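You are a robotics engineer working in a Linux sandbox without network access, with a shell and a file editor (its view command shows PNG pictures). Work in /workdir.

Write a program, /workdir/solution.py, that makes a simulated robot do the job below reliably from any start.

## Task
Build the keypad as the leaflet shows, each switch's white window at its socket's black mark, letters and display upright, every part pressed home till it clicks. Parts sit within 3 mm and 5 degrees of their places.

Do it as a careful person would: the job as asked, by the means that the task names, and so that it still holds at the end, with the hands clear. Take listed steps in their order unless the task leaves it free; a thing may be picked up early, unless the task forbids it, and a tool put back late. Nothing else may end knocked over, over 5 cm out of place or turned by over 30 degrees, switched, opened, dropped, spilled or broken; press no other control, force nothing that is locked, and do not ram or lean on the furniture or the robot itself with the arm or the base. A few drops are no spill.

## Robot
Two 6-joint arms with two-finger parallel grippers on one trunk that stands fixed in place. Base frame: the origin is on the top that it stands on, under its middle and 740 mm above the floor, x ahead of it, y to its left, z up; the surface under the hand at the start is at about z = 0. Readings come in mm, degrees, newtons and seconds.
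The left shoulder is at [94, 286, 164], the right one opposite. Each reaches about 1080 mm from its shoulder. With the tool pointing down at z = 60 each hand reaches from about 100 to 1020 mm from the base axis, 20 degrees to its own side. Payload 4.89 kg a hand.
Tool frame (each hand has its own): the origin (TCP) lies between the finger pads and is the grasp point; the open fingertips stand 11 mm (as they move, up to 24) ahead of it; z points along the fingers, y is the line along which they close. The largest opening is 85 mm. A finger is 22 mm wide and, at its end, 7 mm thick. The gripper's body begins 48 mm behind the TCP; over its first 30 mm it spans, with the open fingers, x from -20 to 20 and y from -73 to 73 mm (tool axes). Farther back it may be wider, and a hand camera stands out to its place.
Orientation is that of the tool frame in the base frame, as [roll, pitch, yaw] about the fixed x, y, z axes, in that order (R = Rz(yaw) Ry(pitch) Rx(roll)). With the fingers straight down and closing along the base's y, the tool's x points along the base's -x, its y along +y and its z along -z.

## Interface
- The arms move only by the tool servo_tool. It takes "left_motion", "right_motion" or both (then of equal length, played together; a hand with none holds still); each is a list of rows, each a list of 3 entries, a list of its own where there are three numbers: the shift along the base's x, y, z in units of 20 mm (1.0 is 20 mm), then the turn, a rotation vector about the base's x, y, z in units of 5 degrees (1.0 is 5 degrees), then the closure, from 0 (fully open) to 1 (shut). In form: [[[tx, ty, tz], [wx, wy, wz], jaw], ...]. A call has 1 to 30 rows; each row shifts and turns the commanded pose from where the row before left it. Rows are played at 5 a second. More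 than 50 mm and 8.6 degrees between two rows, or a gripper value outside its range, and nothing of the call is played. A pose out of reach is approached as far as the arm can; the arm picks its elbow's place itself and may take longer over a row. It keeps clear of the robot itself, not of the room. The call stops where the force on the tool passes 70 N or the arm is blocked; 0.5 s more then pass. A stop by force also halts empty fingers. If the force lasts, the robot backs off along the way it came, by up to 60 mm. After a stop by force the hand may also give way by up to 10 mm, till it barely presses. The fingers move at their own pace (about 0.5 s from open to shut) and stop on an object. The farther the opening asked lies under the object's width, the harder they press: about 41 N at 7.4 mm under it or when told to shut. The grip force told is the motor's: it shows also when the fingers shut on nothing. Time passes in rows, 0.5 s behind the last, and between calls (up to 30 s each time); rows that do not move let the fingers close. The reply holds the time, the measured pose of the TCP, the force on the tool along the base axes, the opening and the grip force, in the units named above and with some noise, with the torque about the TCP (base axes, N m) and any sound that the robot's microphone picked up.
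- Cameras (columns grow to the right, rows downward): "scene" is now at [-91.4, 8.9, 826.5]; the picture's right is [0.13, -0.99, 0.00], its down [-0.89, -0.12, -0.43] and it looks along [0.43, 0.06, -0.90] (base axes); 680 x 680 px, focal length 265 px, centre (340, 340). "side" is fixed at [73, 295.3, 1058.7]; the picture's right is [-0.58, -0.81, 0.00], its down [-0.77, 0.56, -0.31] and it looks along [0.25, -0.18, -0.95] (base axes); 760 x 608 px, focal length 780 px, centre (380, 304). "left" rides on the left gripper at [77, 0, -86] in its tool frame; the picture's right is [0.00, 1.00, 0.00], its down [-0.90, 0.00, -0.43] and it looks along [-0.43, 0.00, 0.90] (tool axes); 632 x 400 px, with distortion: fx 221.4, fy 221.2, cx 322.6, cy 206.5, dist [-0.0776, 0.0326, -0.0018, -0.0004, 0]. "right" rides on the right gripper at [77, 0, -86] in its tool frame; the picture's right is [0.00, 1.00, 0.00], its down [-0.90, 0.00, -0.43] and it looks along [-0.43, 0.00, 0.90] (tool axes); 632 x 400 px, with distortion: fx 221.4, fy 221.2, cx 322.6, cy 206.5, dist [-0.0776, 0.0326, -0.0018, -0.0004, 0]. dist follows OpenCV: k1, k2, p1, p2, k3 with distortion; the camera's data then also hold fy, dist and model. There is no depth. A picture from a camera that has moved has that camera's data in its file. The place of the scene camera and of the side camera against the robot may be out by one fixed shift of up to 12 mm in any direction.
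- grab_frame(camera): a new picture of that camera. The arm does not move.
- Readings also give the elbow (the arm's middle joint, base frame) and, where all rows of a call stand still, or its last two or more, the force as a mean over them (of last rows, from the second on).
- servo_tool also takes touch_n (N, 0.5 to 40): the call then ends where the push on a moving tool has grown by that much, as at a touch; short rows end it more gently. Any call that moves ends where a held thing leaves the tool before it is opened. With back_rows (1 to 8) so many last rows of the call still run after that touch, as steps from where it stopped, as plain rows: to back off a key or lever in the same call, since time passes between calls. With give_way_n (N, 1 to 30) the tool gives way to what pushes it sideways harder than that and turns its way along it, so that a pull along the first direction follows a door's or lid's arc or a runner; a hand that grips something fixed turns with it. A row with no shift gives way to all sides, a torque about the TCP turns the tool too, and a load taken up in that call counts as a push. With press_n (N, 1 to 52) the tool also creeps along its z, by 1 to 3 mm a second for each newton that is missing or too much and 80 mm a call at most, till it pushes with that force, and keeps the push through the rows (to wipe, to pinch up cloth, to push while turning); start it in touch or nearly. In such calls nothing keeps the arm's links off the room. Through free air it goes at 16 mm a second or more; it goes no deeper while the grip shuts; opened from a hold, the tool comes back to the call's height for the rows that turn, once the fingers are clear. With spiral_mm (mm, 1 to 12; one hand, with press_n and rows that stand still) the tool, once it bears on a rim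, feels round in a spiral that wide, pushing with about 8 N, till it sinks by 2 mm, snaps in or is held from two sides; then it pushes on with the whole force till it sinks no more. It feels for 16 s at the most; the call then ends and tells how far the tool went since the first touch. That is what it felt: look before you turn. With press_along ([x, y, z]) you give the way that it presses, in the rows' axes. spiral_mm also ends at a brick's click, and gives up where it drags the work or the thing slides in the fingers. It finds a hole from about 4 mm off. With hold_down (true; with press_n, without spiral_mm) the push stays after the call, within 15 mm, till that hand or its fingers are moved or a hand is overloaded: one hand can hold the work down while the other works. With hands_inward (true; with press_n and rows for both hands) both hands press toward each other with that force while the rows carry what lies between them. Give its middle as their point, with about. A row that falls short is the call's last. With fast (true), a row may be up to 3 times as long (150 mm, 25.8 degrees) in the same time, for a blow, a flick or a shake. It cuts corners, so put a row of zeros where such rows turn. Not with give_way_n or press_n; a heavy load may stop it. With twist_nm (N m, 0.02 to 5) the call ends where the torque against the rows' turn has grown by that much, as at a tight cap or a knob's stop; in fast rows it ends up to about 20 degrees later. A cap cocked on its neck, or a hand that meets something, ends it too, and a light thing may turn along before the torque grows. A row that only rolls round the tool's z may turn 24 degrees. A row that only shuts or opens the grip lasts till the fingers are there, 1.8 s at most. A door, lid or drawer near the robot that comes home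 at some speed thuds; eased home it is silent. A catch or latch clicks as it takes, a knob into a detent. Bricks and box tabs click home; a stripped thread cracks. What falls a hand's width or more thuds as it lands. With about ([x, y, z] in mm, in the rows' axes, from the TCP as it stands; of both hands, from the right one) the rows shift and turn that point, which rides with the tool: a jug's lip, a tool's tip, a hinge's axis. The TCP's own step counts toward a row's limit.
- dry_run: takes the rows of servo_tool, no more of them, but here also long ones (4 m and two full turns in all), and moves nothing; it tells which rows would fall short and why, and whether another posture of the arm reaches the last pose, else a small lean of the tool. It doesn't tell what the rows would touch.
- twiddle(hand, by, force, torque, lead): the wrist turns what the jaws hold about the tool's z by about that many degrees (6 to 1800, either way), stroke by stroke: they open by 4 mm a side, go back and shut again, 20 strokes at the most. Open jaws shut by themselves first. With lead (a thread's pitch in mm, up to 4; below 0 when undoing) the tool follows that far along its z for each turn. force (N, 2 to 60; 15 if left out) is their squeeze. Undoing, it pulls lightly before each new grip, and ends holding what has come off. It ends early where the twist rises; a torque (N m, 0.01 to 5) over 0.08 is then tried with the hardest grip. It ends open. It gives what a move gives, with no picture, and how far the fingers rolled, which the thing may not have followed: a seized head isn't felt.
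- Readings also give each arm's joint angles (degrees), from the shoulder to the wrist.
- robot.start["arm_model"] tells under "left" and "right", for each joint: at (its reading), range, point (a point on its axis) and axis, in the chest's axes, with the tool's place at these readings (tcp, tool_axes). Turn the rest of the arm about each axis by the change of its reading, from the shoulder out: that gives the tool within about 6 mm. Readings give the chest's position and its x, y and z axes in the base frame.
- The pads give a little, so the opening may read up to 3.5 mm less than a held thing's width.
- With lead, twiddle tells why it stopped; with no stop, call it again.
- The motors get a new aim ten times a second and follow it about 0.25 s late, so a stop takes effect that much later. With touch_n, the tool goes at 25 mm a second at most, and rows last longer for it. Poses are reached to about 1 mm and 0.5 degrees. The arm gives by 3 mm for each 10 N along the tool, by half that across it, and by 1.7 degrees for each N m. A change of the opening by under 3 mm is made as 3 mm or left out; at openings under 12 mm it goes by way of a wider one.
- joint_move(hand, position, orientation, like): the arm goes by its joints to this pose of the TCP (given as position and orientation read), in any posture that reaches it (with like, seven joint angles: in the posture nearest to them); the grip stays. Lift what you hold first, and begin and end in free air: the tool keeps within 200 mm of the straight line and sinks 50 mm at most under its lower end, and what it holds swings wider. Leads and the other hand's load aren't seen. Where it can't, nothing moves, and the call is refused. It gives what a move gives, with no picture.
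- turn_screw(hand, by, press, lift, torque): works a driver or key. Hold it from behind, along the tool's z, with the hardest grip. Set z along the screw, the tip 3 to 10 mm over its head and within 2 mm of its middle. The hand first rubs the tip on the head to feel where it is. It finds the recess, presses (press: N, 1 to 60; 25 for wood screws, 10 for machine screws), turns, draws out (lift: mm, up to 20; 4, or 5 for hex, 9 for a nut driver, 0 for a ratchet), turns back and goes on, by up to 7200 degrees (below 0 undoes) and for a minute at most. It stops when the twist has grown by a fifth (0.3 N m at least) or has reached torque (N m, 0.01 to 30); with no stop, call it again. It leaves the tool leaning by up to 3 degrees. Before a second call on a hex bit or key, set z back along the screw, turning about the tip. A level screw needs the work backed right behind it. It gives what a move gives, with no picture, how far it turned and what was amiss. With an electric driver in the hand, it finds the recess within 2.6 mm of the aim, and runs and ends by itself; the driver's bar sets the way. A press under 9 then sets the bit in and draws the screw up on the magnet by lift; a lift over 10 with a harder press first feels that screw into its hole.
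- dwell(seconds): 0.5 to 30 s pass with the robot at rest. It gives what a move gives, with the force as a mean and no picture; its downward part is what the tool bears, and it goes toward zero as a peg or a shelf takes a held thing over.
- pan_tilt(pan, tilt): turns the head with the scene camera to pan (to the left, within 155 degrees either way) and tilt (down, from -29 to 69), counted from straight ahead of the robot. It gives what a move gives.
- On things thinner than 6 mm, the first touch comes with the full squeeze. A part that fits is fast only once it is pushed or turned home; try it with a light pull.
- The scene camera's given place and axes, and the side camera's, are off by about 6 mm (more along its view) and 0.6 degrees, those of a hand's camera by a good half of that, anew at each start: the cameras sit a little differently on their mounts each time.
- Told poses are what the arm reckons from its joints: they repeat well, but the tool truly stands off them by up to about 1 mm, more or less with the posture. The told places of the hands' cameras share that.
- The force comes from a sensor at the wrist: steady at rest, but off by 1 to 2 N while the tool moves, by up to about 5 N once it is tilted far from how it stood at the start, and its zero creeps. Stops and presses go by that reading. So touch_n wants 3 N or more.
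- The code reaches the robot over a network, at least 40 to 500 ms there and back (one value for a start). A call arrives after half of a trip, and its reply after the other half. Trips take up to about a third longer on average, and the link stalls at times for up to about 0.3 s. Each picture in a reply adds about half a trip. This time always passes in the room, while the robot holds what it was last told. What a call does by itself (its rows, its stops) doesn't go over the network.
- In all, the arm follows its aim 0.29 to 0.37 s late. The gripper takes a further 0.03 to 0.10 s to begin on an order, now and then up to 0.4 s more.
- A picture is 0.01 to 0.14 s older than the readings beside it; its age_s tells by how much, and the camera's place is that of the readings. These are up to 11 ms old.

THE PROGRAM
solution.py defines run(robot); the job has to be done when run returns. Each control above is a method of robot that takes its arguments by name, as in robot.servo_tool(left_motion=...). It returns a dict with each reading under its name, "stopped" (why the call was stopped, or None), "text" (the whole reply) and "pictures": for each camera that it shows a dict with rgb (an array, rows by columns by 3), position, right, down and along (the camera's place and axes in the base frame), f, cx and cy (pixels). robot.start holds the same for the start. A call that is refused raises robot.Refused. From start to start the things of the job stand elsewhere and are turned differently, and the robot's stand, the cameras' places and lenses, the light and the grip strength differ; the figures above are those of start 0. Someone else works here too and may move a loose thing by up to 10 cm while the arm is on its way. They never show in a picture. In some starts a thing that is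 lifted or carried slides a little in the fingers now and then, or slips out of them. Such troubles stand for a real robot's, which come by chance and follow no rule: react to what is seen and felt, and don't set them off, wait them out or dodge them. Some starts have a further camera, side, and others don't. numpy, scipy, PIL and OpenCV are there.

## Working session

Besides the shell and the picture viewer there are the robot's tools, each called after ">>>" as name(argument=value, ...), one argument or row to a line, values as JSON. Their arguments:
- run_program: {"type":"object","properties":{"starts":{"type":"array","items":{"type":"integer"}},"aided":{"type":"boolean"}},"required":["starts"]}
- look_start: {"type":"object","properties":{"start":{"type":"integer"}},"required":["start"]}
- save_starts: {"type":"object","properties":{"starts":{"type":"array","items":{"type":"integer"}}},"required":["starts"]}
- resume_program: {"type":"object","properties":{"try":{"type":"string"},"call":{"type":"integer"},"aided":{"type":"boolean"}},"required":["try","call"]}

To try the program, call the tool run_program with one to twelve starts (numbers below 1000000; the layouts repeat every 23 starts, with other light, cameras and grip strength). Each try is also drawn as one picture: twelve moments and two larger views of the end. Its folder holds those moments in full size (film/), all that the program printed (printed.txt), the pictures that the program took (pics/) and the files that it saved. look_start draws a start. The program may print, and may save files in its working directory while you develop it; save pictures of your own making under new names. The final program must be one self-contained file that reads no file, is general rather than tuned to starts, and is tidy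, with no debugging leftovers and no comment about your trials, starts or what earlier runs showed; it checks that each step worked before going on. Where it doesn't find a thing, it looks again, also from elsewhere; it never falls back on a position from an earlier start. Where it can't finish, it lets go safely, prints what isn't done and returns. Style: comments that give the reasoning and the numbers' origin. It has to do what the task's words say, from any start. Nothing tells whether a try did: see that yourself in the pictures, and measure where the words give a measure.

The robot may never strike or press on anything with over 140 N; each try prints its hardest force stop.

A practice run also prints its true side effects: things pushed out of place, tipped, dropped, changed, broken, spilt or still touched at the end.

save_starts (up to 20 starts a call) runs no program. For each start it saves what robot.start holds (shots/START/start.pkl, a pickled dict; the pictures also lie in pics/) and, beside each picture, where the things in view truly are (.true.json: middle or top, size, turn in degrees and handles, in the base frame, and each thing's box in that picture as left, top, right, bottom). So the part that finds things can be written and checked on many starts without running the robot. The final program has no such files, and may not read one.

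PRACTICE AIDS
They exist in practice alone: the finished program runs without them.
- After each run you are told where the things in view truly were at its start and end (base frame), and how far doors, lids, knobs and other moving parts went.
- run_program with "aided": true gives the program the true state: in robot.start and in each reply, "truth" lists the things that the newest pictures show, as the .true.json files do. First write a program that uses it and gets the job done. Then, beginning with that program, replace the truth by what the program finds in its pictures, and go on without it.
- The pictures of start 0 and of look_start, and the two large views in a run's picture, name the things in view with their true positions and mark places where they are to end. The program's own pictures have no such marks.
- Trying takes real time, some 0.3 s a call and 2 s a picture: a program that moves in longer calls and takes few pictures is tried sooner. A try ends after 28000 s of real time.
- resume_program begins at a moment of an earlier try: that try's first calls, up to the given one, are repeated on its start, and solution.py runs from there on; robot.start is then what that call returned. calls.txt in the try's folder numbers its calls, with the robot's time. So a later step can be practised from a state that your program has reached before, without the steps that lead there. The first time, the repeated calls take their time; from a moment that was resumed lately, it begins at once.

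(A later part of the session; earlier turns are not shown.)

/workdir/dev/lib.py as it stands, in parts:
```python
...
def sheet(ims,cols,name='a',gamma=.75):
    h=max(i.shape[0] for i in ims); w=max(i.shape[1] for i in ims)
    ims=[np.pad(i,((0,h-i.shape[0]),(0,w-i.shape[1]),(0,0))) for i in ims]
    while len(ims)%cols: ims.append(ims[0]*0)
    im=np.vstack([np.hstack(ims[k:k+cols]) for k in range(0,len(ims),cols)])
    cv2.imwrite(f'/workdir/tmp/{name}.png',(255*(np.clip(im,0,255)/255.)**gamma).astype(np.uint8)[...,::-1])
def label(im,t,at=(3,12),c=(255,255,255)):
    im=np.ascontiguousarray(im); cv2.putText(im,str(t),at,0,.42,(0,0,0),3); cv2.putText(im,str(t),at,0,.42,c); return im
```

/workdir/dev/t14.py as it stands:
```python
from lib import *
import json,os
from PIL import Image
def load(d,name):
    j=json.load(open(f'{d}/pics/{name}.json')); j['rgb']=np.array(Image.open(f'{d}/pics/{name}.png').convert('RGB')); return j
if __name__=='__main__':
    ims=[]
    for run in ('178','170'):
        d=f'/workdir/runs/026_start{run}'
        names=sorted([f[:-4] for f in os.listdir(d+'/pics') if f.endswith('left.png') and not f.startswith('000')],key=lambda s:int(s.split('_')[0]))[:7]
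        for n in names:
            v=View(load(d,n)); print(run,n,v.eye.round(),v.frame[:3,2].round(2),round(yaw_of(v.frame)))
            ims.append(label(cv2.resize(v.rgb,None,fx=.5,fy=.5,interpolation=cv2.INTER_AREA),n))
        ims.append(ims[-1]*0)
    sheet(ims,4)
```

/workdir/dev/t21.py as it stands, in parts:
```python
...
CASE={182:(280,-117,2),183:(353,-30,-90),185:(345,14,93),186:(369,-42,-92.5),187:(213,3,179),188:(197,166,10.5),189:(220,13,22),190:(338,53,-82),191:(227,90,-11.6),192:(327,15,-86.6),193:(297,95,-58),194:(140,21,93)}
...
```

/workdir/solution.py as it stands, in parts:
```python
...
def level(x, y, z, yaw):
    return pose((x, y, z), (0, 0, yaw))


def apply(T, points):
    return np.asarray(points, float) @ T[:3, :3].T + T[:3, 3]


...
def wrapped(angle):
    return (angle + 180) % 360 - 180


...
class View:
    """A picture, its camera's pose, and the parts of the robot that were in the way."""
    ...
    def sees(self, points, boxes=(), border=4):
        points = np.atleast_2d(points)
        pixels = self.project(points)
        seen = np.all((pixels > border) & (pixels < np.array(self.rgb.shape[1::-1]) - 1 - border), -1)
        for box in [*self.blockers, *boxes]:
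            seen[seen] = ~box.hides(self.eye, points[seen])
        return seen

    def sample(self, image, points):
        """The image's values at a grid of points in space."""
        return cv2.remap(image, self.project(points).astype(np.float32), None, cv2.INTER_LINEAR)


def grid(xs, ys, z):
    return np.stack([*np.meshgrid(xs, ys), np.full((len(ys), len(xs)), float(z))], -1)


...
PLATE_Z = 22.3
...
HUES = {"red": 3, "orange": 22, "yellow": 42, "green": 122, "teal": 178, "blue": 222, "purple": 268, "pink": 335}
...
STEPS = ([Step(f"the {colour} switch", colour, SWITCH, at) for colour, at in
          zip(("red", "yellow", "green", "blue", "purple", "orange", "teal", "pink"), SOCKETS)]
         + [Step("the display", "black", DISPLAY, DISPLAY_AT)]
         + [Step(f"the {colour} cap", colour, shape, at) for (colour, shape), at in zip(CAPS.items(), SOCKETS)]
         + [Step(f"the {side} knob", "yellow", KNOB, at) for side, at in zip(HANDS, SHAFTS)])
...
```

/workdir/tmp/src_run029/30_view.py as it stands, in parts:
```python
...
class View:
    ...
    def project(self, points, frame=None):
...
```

View /workdir/tmp/a.png

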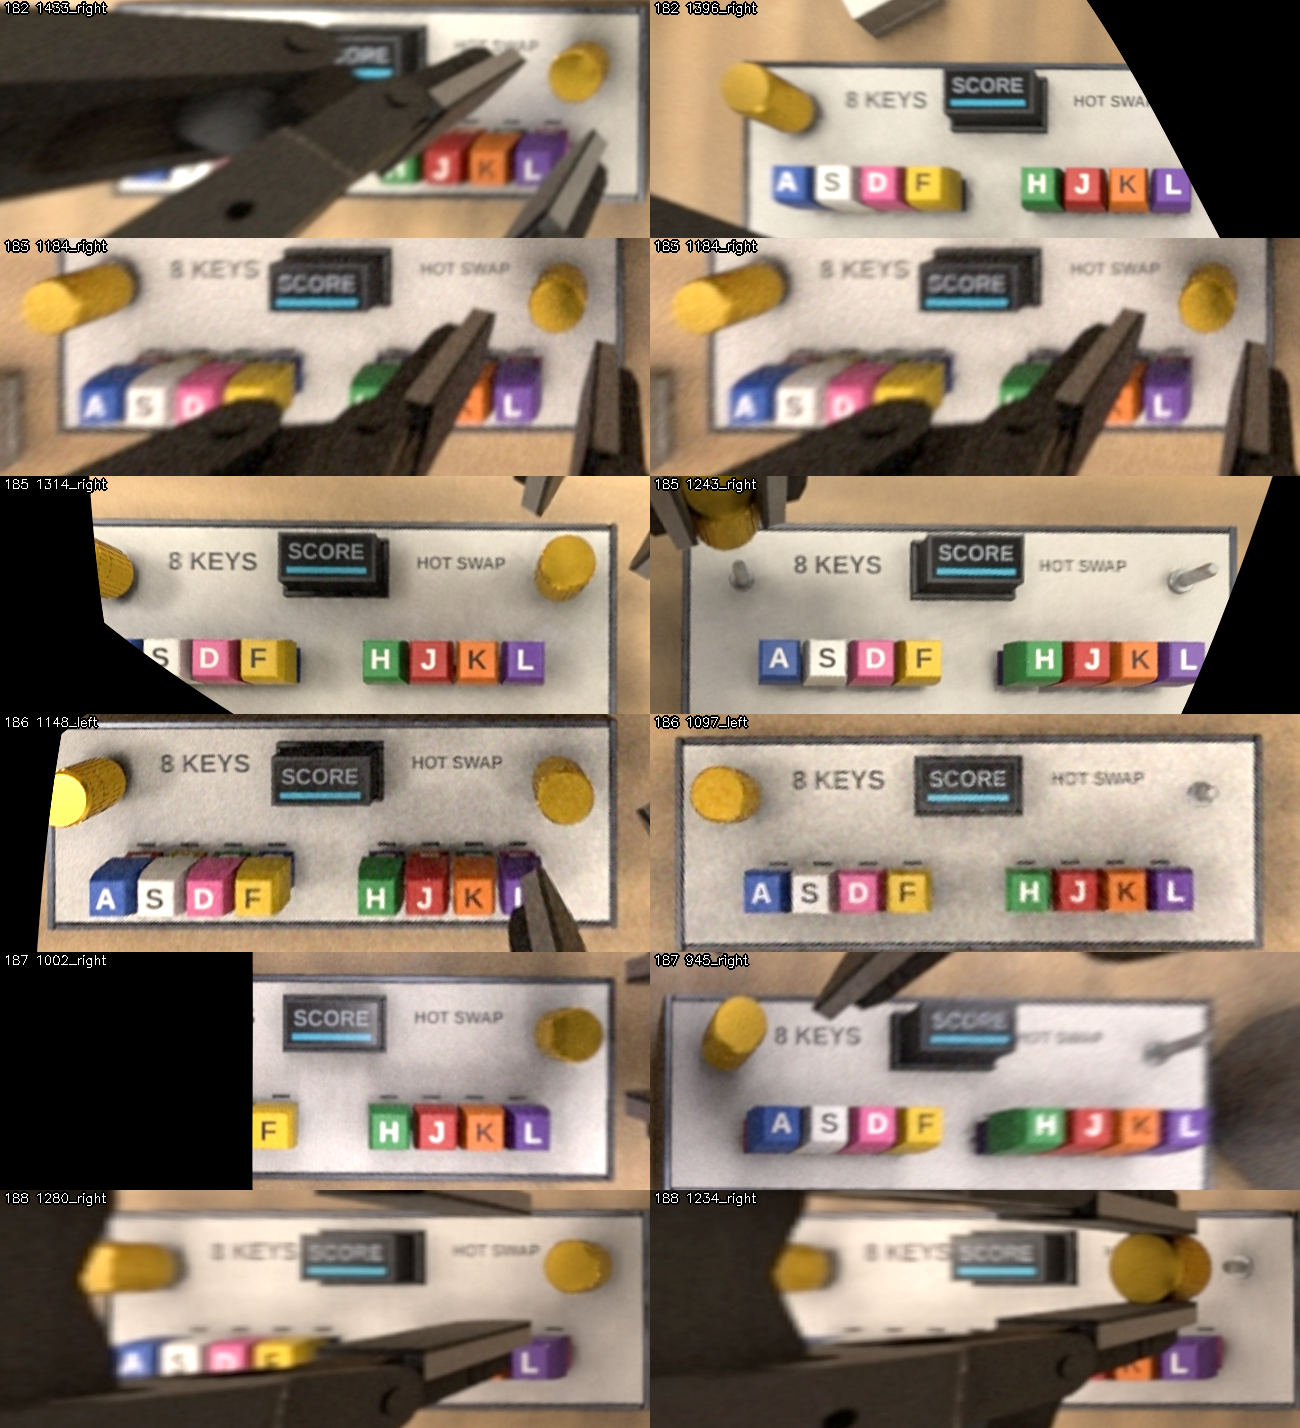

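View /workdir/tmp/b.png

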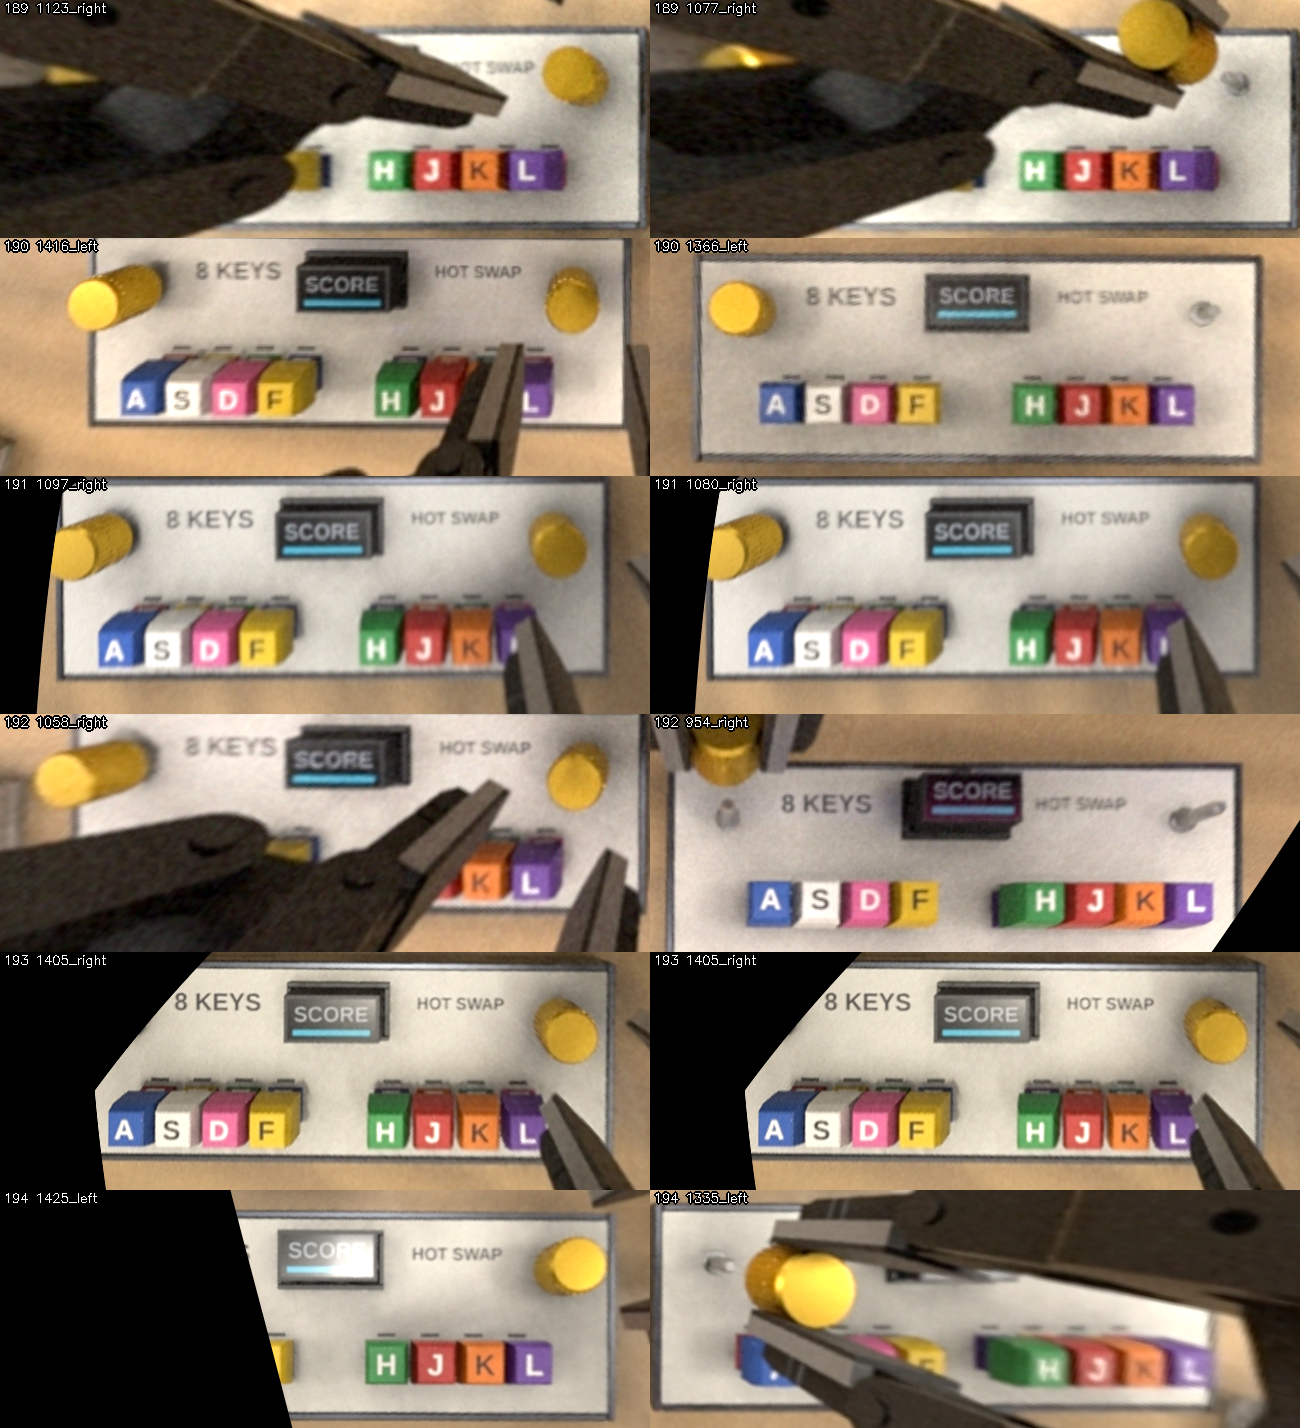

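```bash
cd /workdir/dev; head -c 900 ../runs/030_start185/calls.txt; echo ...; grep -n -i -E "force on|70|blocked" ../runs/030_start185/calls.txt | grep -i -E "stop" | cut -c1-260 | head; for d in ../runs/030_*; do echo -n "$(basename $d) snaps: $(grep -c -i snap $d/calls.txt) thuds: $(grep -c -i thud $d/calls.txt); "; cmp $d/solution.py ../solution.py && echo same; done
cat > t22.py <<'EOF'
from t21 import *
import io,contextlib
ims=[]
for s,(x,y,yaw) in CASE.items():
    d=f'/workdir/runs/030_start{s}'; case=level(x,y,PLATE_Z,yaw)
    names=sorted([f[:-4] for f in os.listdir(d+'/pics') if f.endswith('.png') and ('left' in f or 'right' in f)],key=lambda s:int(s.split('_')[0]))
    vs=[View(load(d,n)) for n in names]
    def rect(v,xs,ys,z,n):
        im=v.sample(v.rgb,apply(case,grid(xs,ys,z))).astype(float); return label(np.clip(im*235/max(np.percentile(im,97),1),0,255).astype(np.uint8),f'{s} {n}')
    # the picture in which most switches show their own colour
    def own(v):
        tot=0
        for st in STEPS[:8]:
            P=apply(case,grid(st.at[0]+np.array([-5.,-4,4,5]),st.at[1]+np.array([-4.,-2,0]),6.6))
            if not v.sees(P.reshape(-1,3)).all(): continue
            c=np.median(v.sample(v.rgb,P).reshape(-1,3),0); h,sat,_=cv2.cvtColor(np.float32(c)[None,None]/255,cv2.COLOR_RGB2HSV)[0,0]
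            tot+=(abs(wrapped(h-HUES[st.colour]))<16)*(sat>.35)
        return tot-norm(apply(inv(case),v.eye)-[0,-19,0])/1000
    k=max(range(len(vs)),key=lambda k:own(vs[k]))
    a=rect(vs[k],np.arange(-100,100,.4),np.arange(0,-38,-.4),6.6,names[k])
    # late views of the left shaft, after its knob was let go
    P=apply(case,[(-99,20,18)])
    late=[k for k in range(len(vs)-9,len(vs)) if vs[k].sees(P,border=15).all() and norm(vs[k].eye-P[0])<330][-4:]
    b=[rect(vs[k],np.arange(-124,-74,.4),np.arange(39,1,-.4),12,names[k].split('_')[0]) for k in late]
    ims.append(np.hstack([a]+b+[a[:,:125]*0]*(4-len(b))))
sheet(ims,1,'c',.85)
EOF
python t22.py
```

```text
1 1.6 s servo_tool
2 3.4 s servo_tool
3 3.6 s dry_run
4 6.6 s servo_tool
5 6.9 s dry_run
6 11.0 s servo_tool
7 11.2 s dry_run
8 14.6 s servo_tool
9 14.9 s dry_run
10 19.1 s servo_tool
11 20.3 s pan_tilt
12 20.4 s grab_frame
13 26.2 s dry_run
14 33.2 s servo_tool
15 34.8 s servo_tool
16 34.9 s grab_frame
17 36.1 s dry_run
18 38.4 s servo_tool
19 38.6 s grab_frame
20 39.7 s dry_run
21 41.9 s servo_tool
22 42.0 s grab_frame
23 43.1 s dry_run
24 47.7 s servo_tool
25 47.9 s grab_frame
26 48.9 s dry_run
27 52.7 s servo_tool
28 52.8 s grab_frame
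29 53.8 s dry_run
30 56.8 s servo_tool
31 57.0 s grab_frame
32 58.2 s dry_run
33 61.3 s servo_tool
34 61.5 s grab_frame
35 63.8 s dry_run
36 67.6 s servo_tool
37 67.7 s grab_frame
38 68.8 s dry_run
39 71.1 s servo_tool
40 71.3 s grab_frame
41 72.3 s dry_run
42 75.9 s servo_tool
43 76.1 s grab_frame
44 77.7 s dry_run
45 80.1 s servo_tool
46 84.5 s servo_...
030_start182 snaps: 0 thuds: 0; same
030_start183 snaps: 0 thuds: 0; same
030_start185 snaps: 0 thuds: 0; same
030_start186 snaps: 0 thuds: 0; same
030_start187 snaps: 0 thuds: 0; same
030_start188 snaps: 0 thuds: 0; same
030_start189 snaps: 0 thuds: 0; same
030_start190 snaps: 0 thuds: 0; same
030_start191 snaps: 0 thuds: 0; same
030_start192 snaps: 0 thuds: 0; same
030_start193 snaps: 0 thuds: 0; same
030_start194 snaps: 0 thuds: 0; same
```

View /workdir/tmp/c.png

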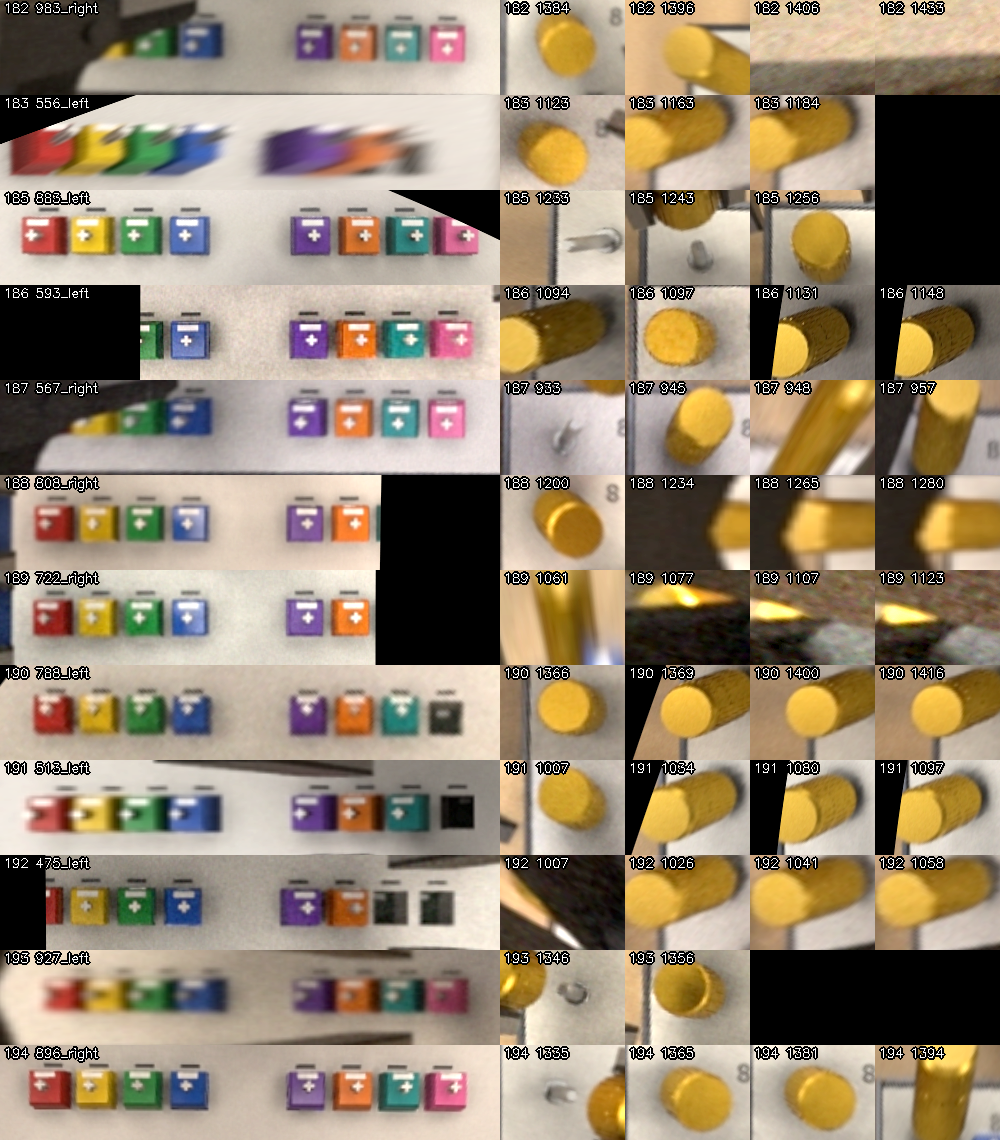

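```bash
cd /workdir/dev; cat > t23.py <<'EOF'
from t21 import *
ims=[]
for s in (189,193):
    x,y,yaw=CASE[s]; d=f'/workdir/runs/030_start{s}'; case=level(x,y,PLATE_Z,yaw); P=apply(case,[(-99,20,11)])
    names=sorted([f[:-4] for f in os.listdir(d+'/pics') if f.endswith('.png') and ('left' in f or 'right' in f)],key=lambda s:int(s.split('_')[0]))[-14:]
    row=[]
    for n in names:
        v=View(load(d,n))
        if v.sees(P,border=5).all():
            c=v.project(P)[0]; r=32*221/norm(v.eye-P[0])
            row.append(label(cv2.resize(cv2.getRectSubPix(v.rgb,(int(2*r),)*2,tuple(map(float,c))),(190,190),interpolation=cv2.INTER_CUBIC),f'{s} {n}'))
    row=row[-7:]; ims+=row+[row[0]*0]*(7-len(row))
sheet(ims,7,'a',.7)
EOF
python t23.py; cat ../runs/030_start185/printed.txt; grep -v -E "^[0-9]+ [0-9.]+ s (servo_tool|dry_run|grab_frame|pan_tilt)$" ../runs/030_start185/calls.txt | head -30
```

```text
the yellow switch: it is no longer where it was
the yellow switch: the fingers have no room round it
the yellow switch: the fingers have no room round it
the yellow switch: the fingers have no room round it
the yellow switch: the fingers have no room round it
The keypad is built; every part clicked home.
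```

View /workdir/tmp/a.png

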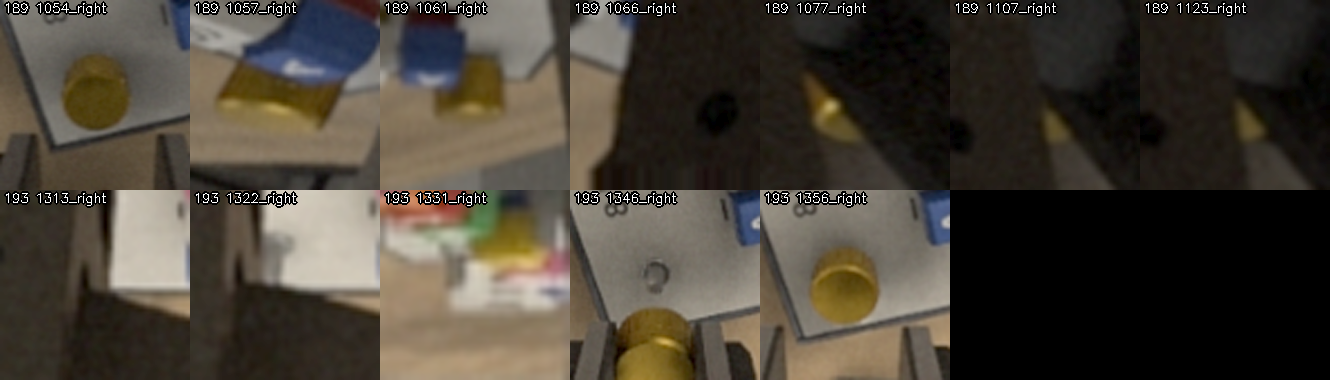

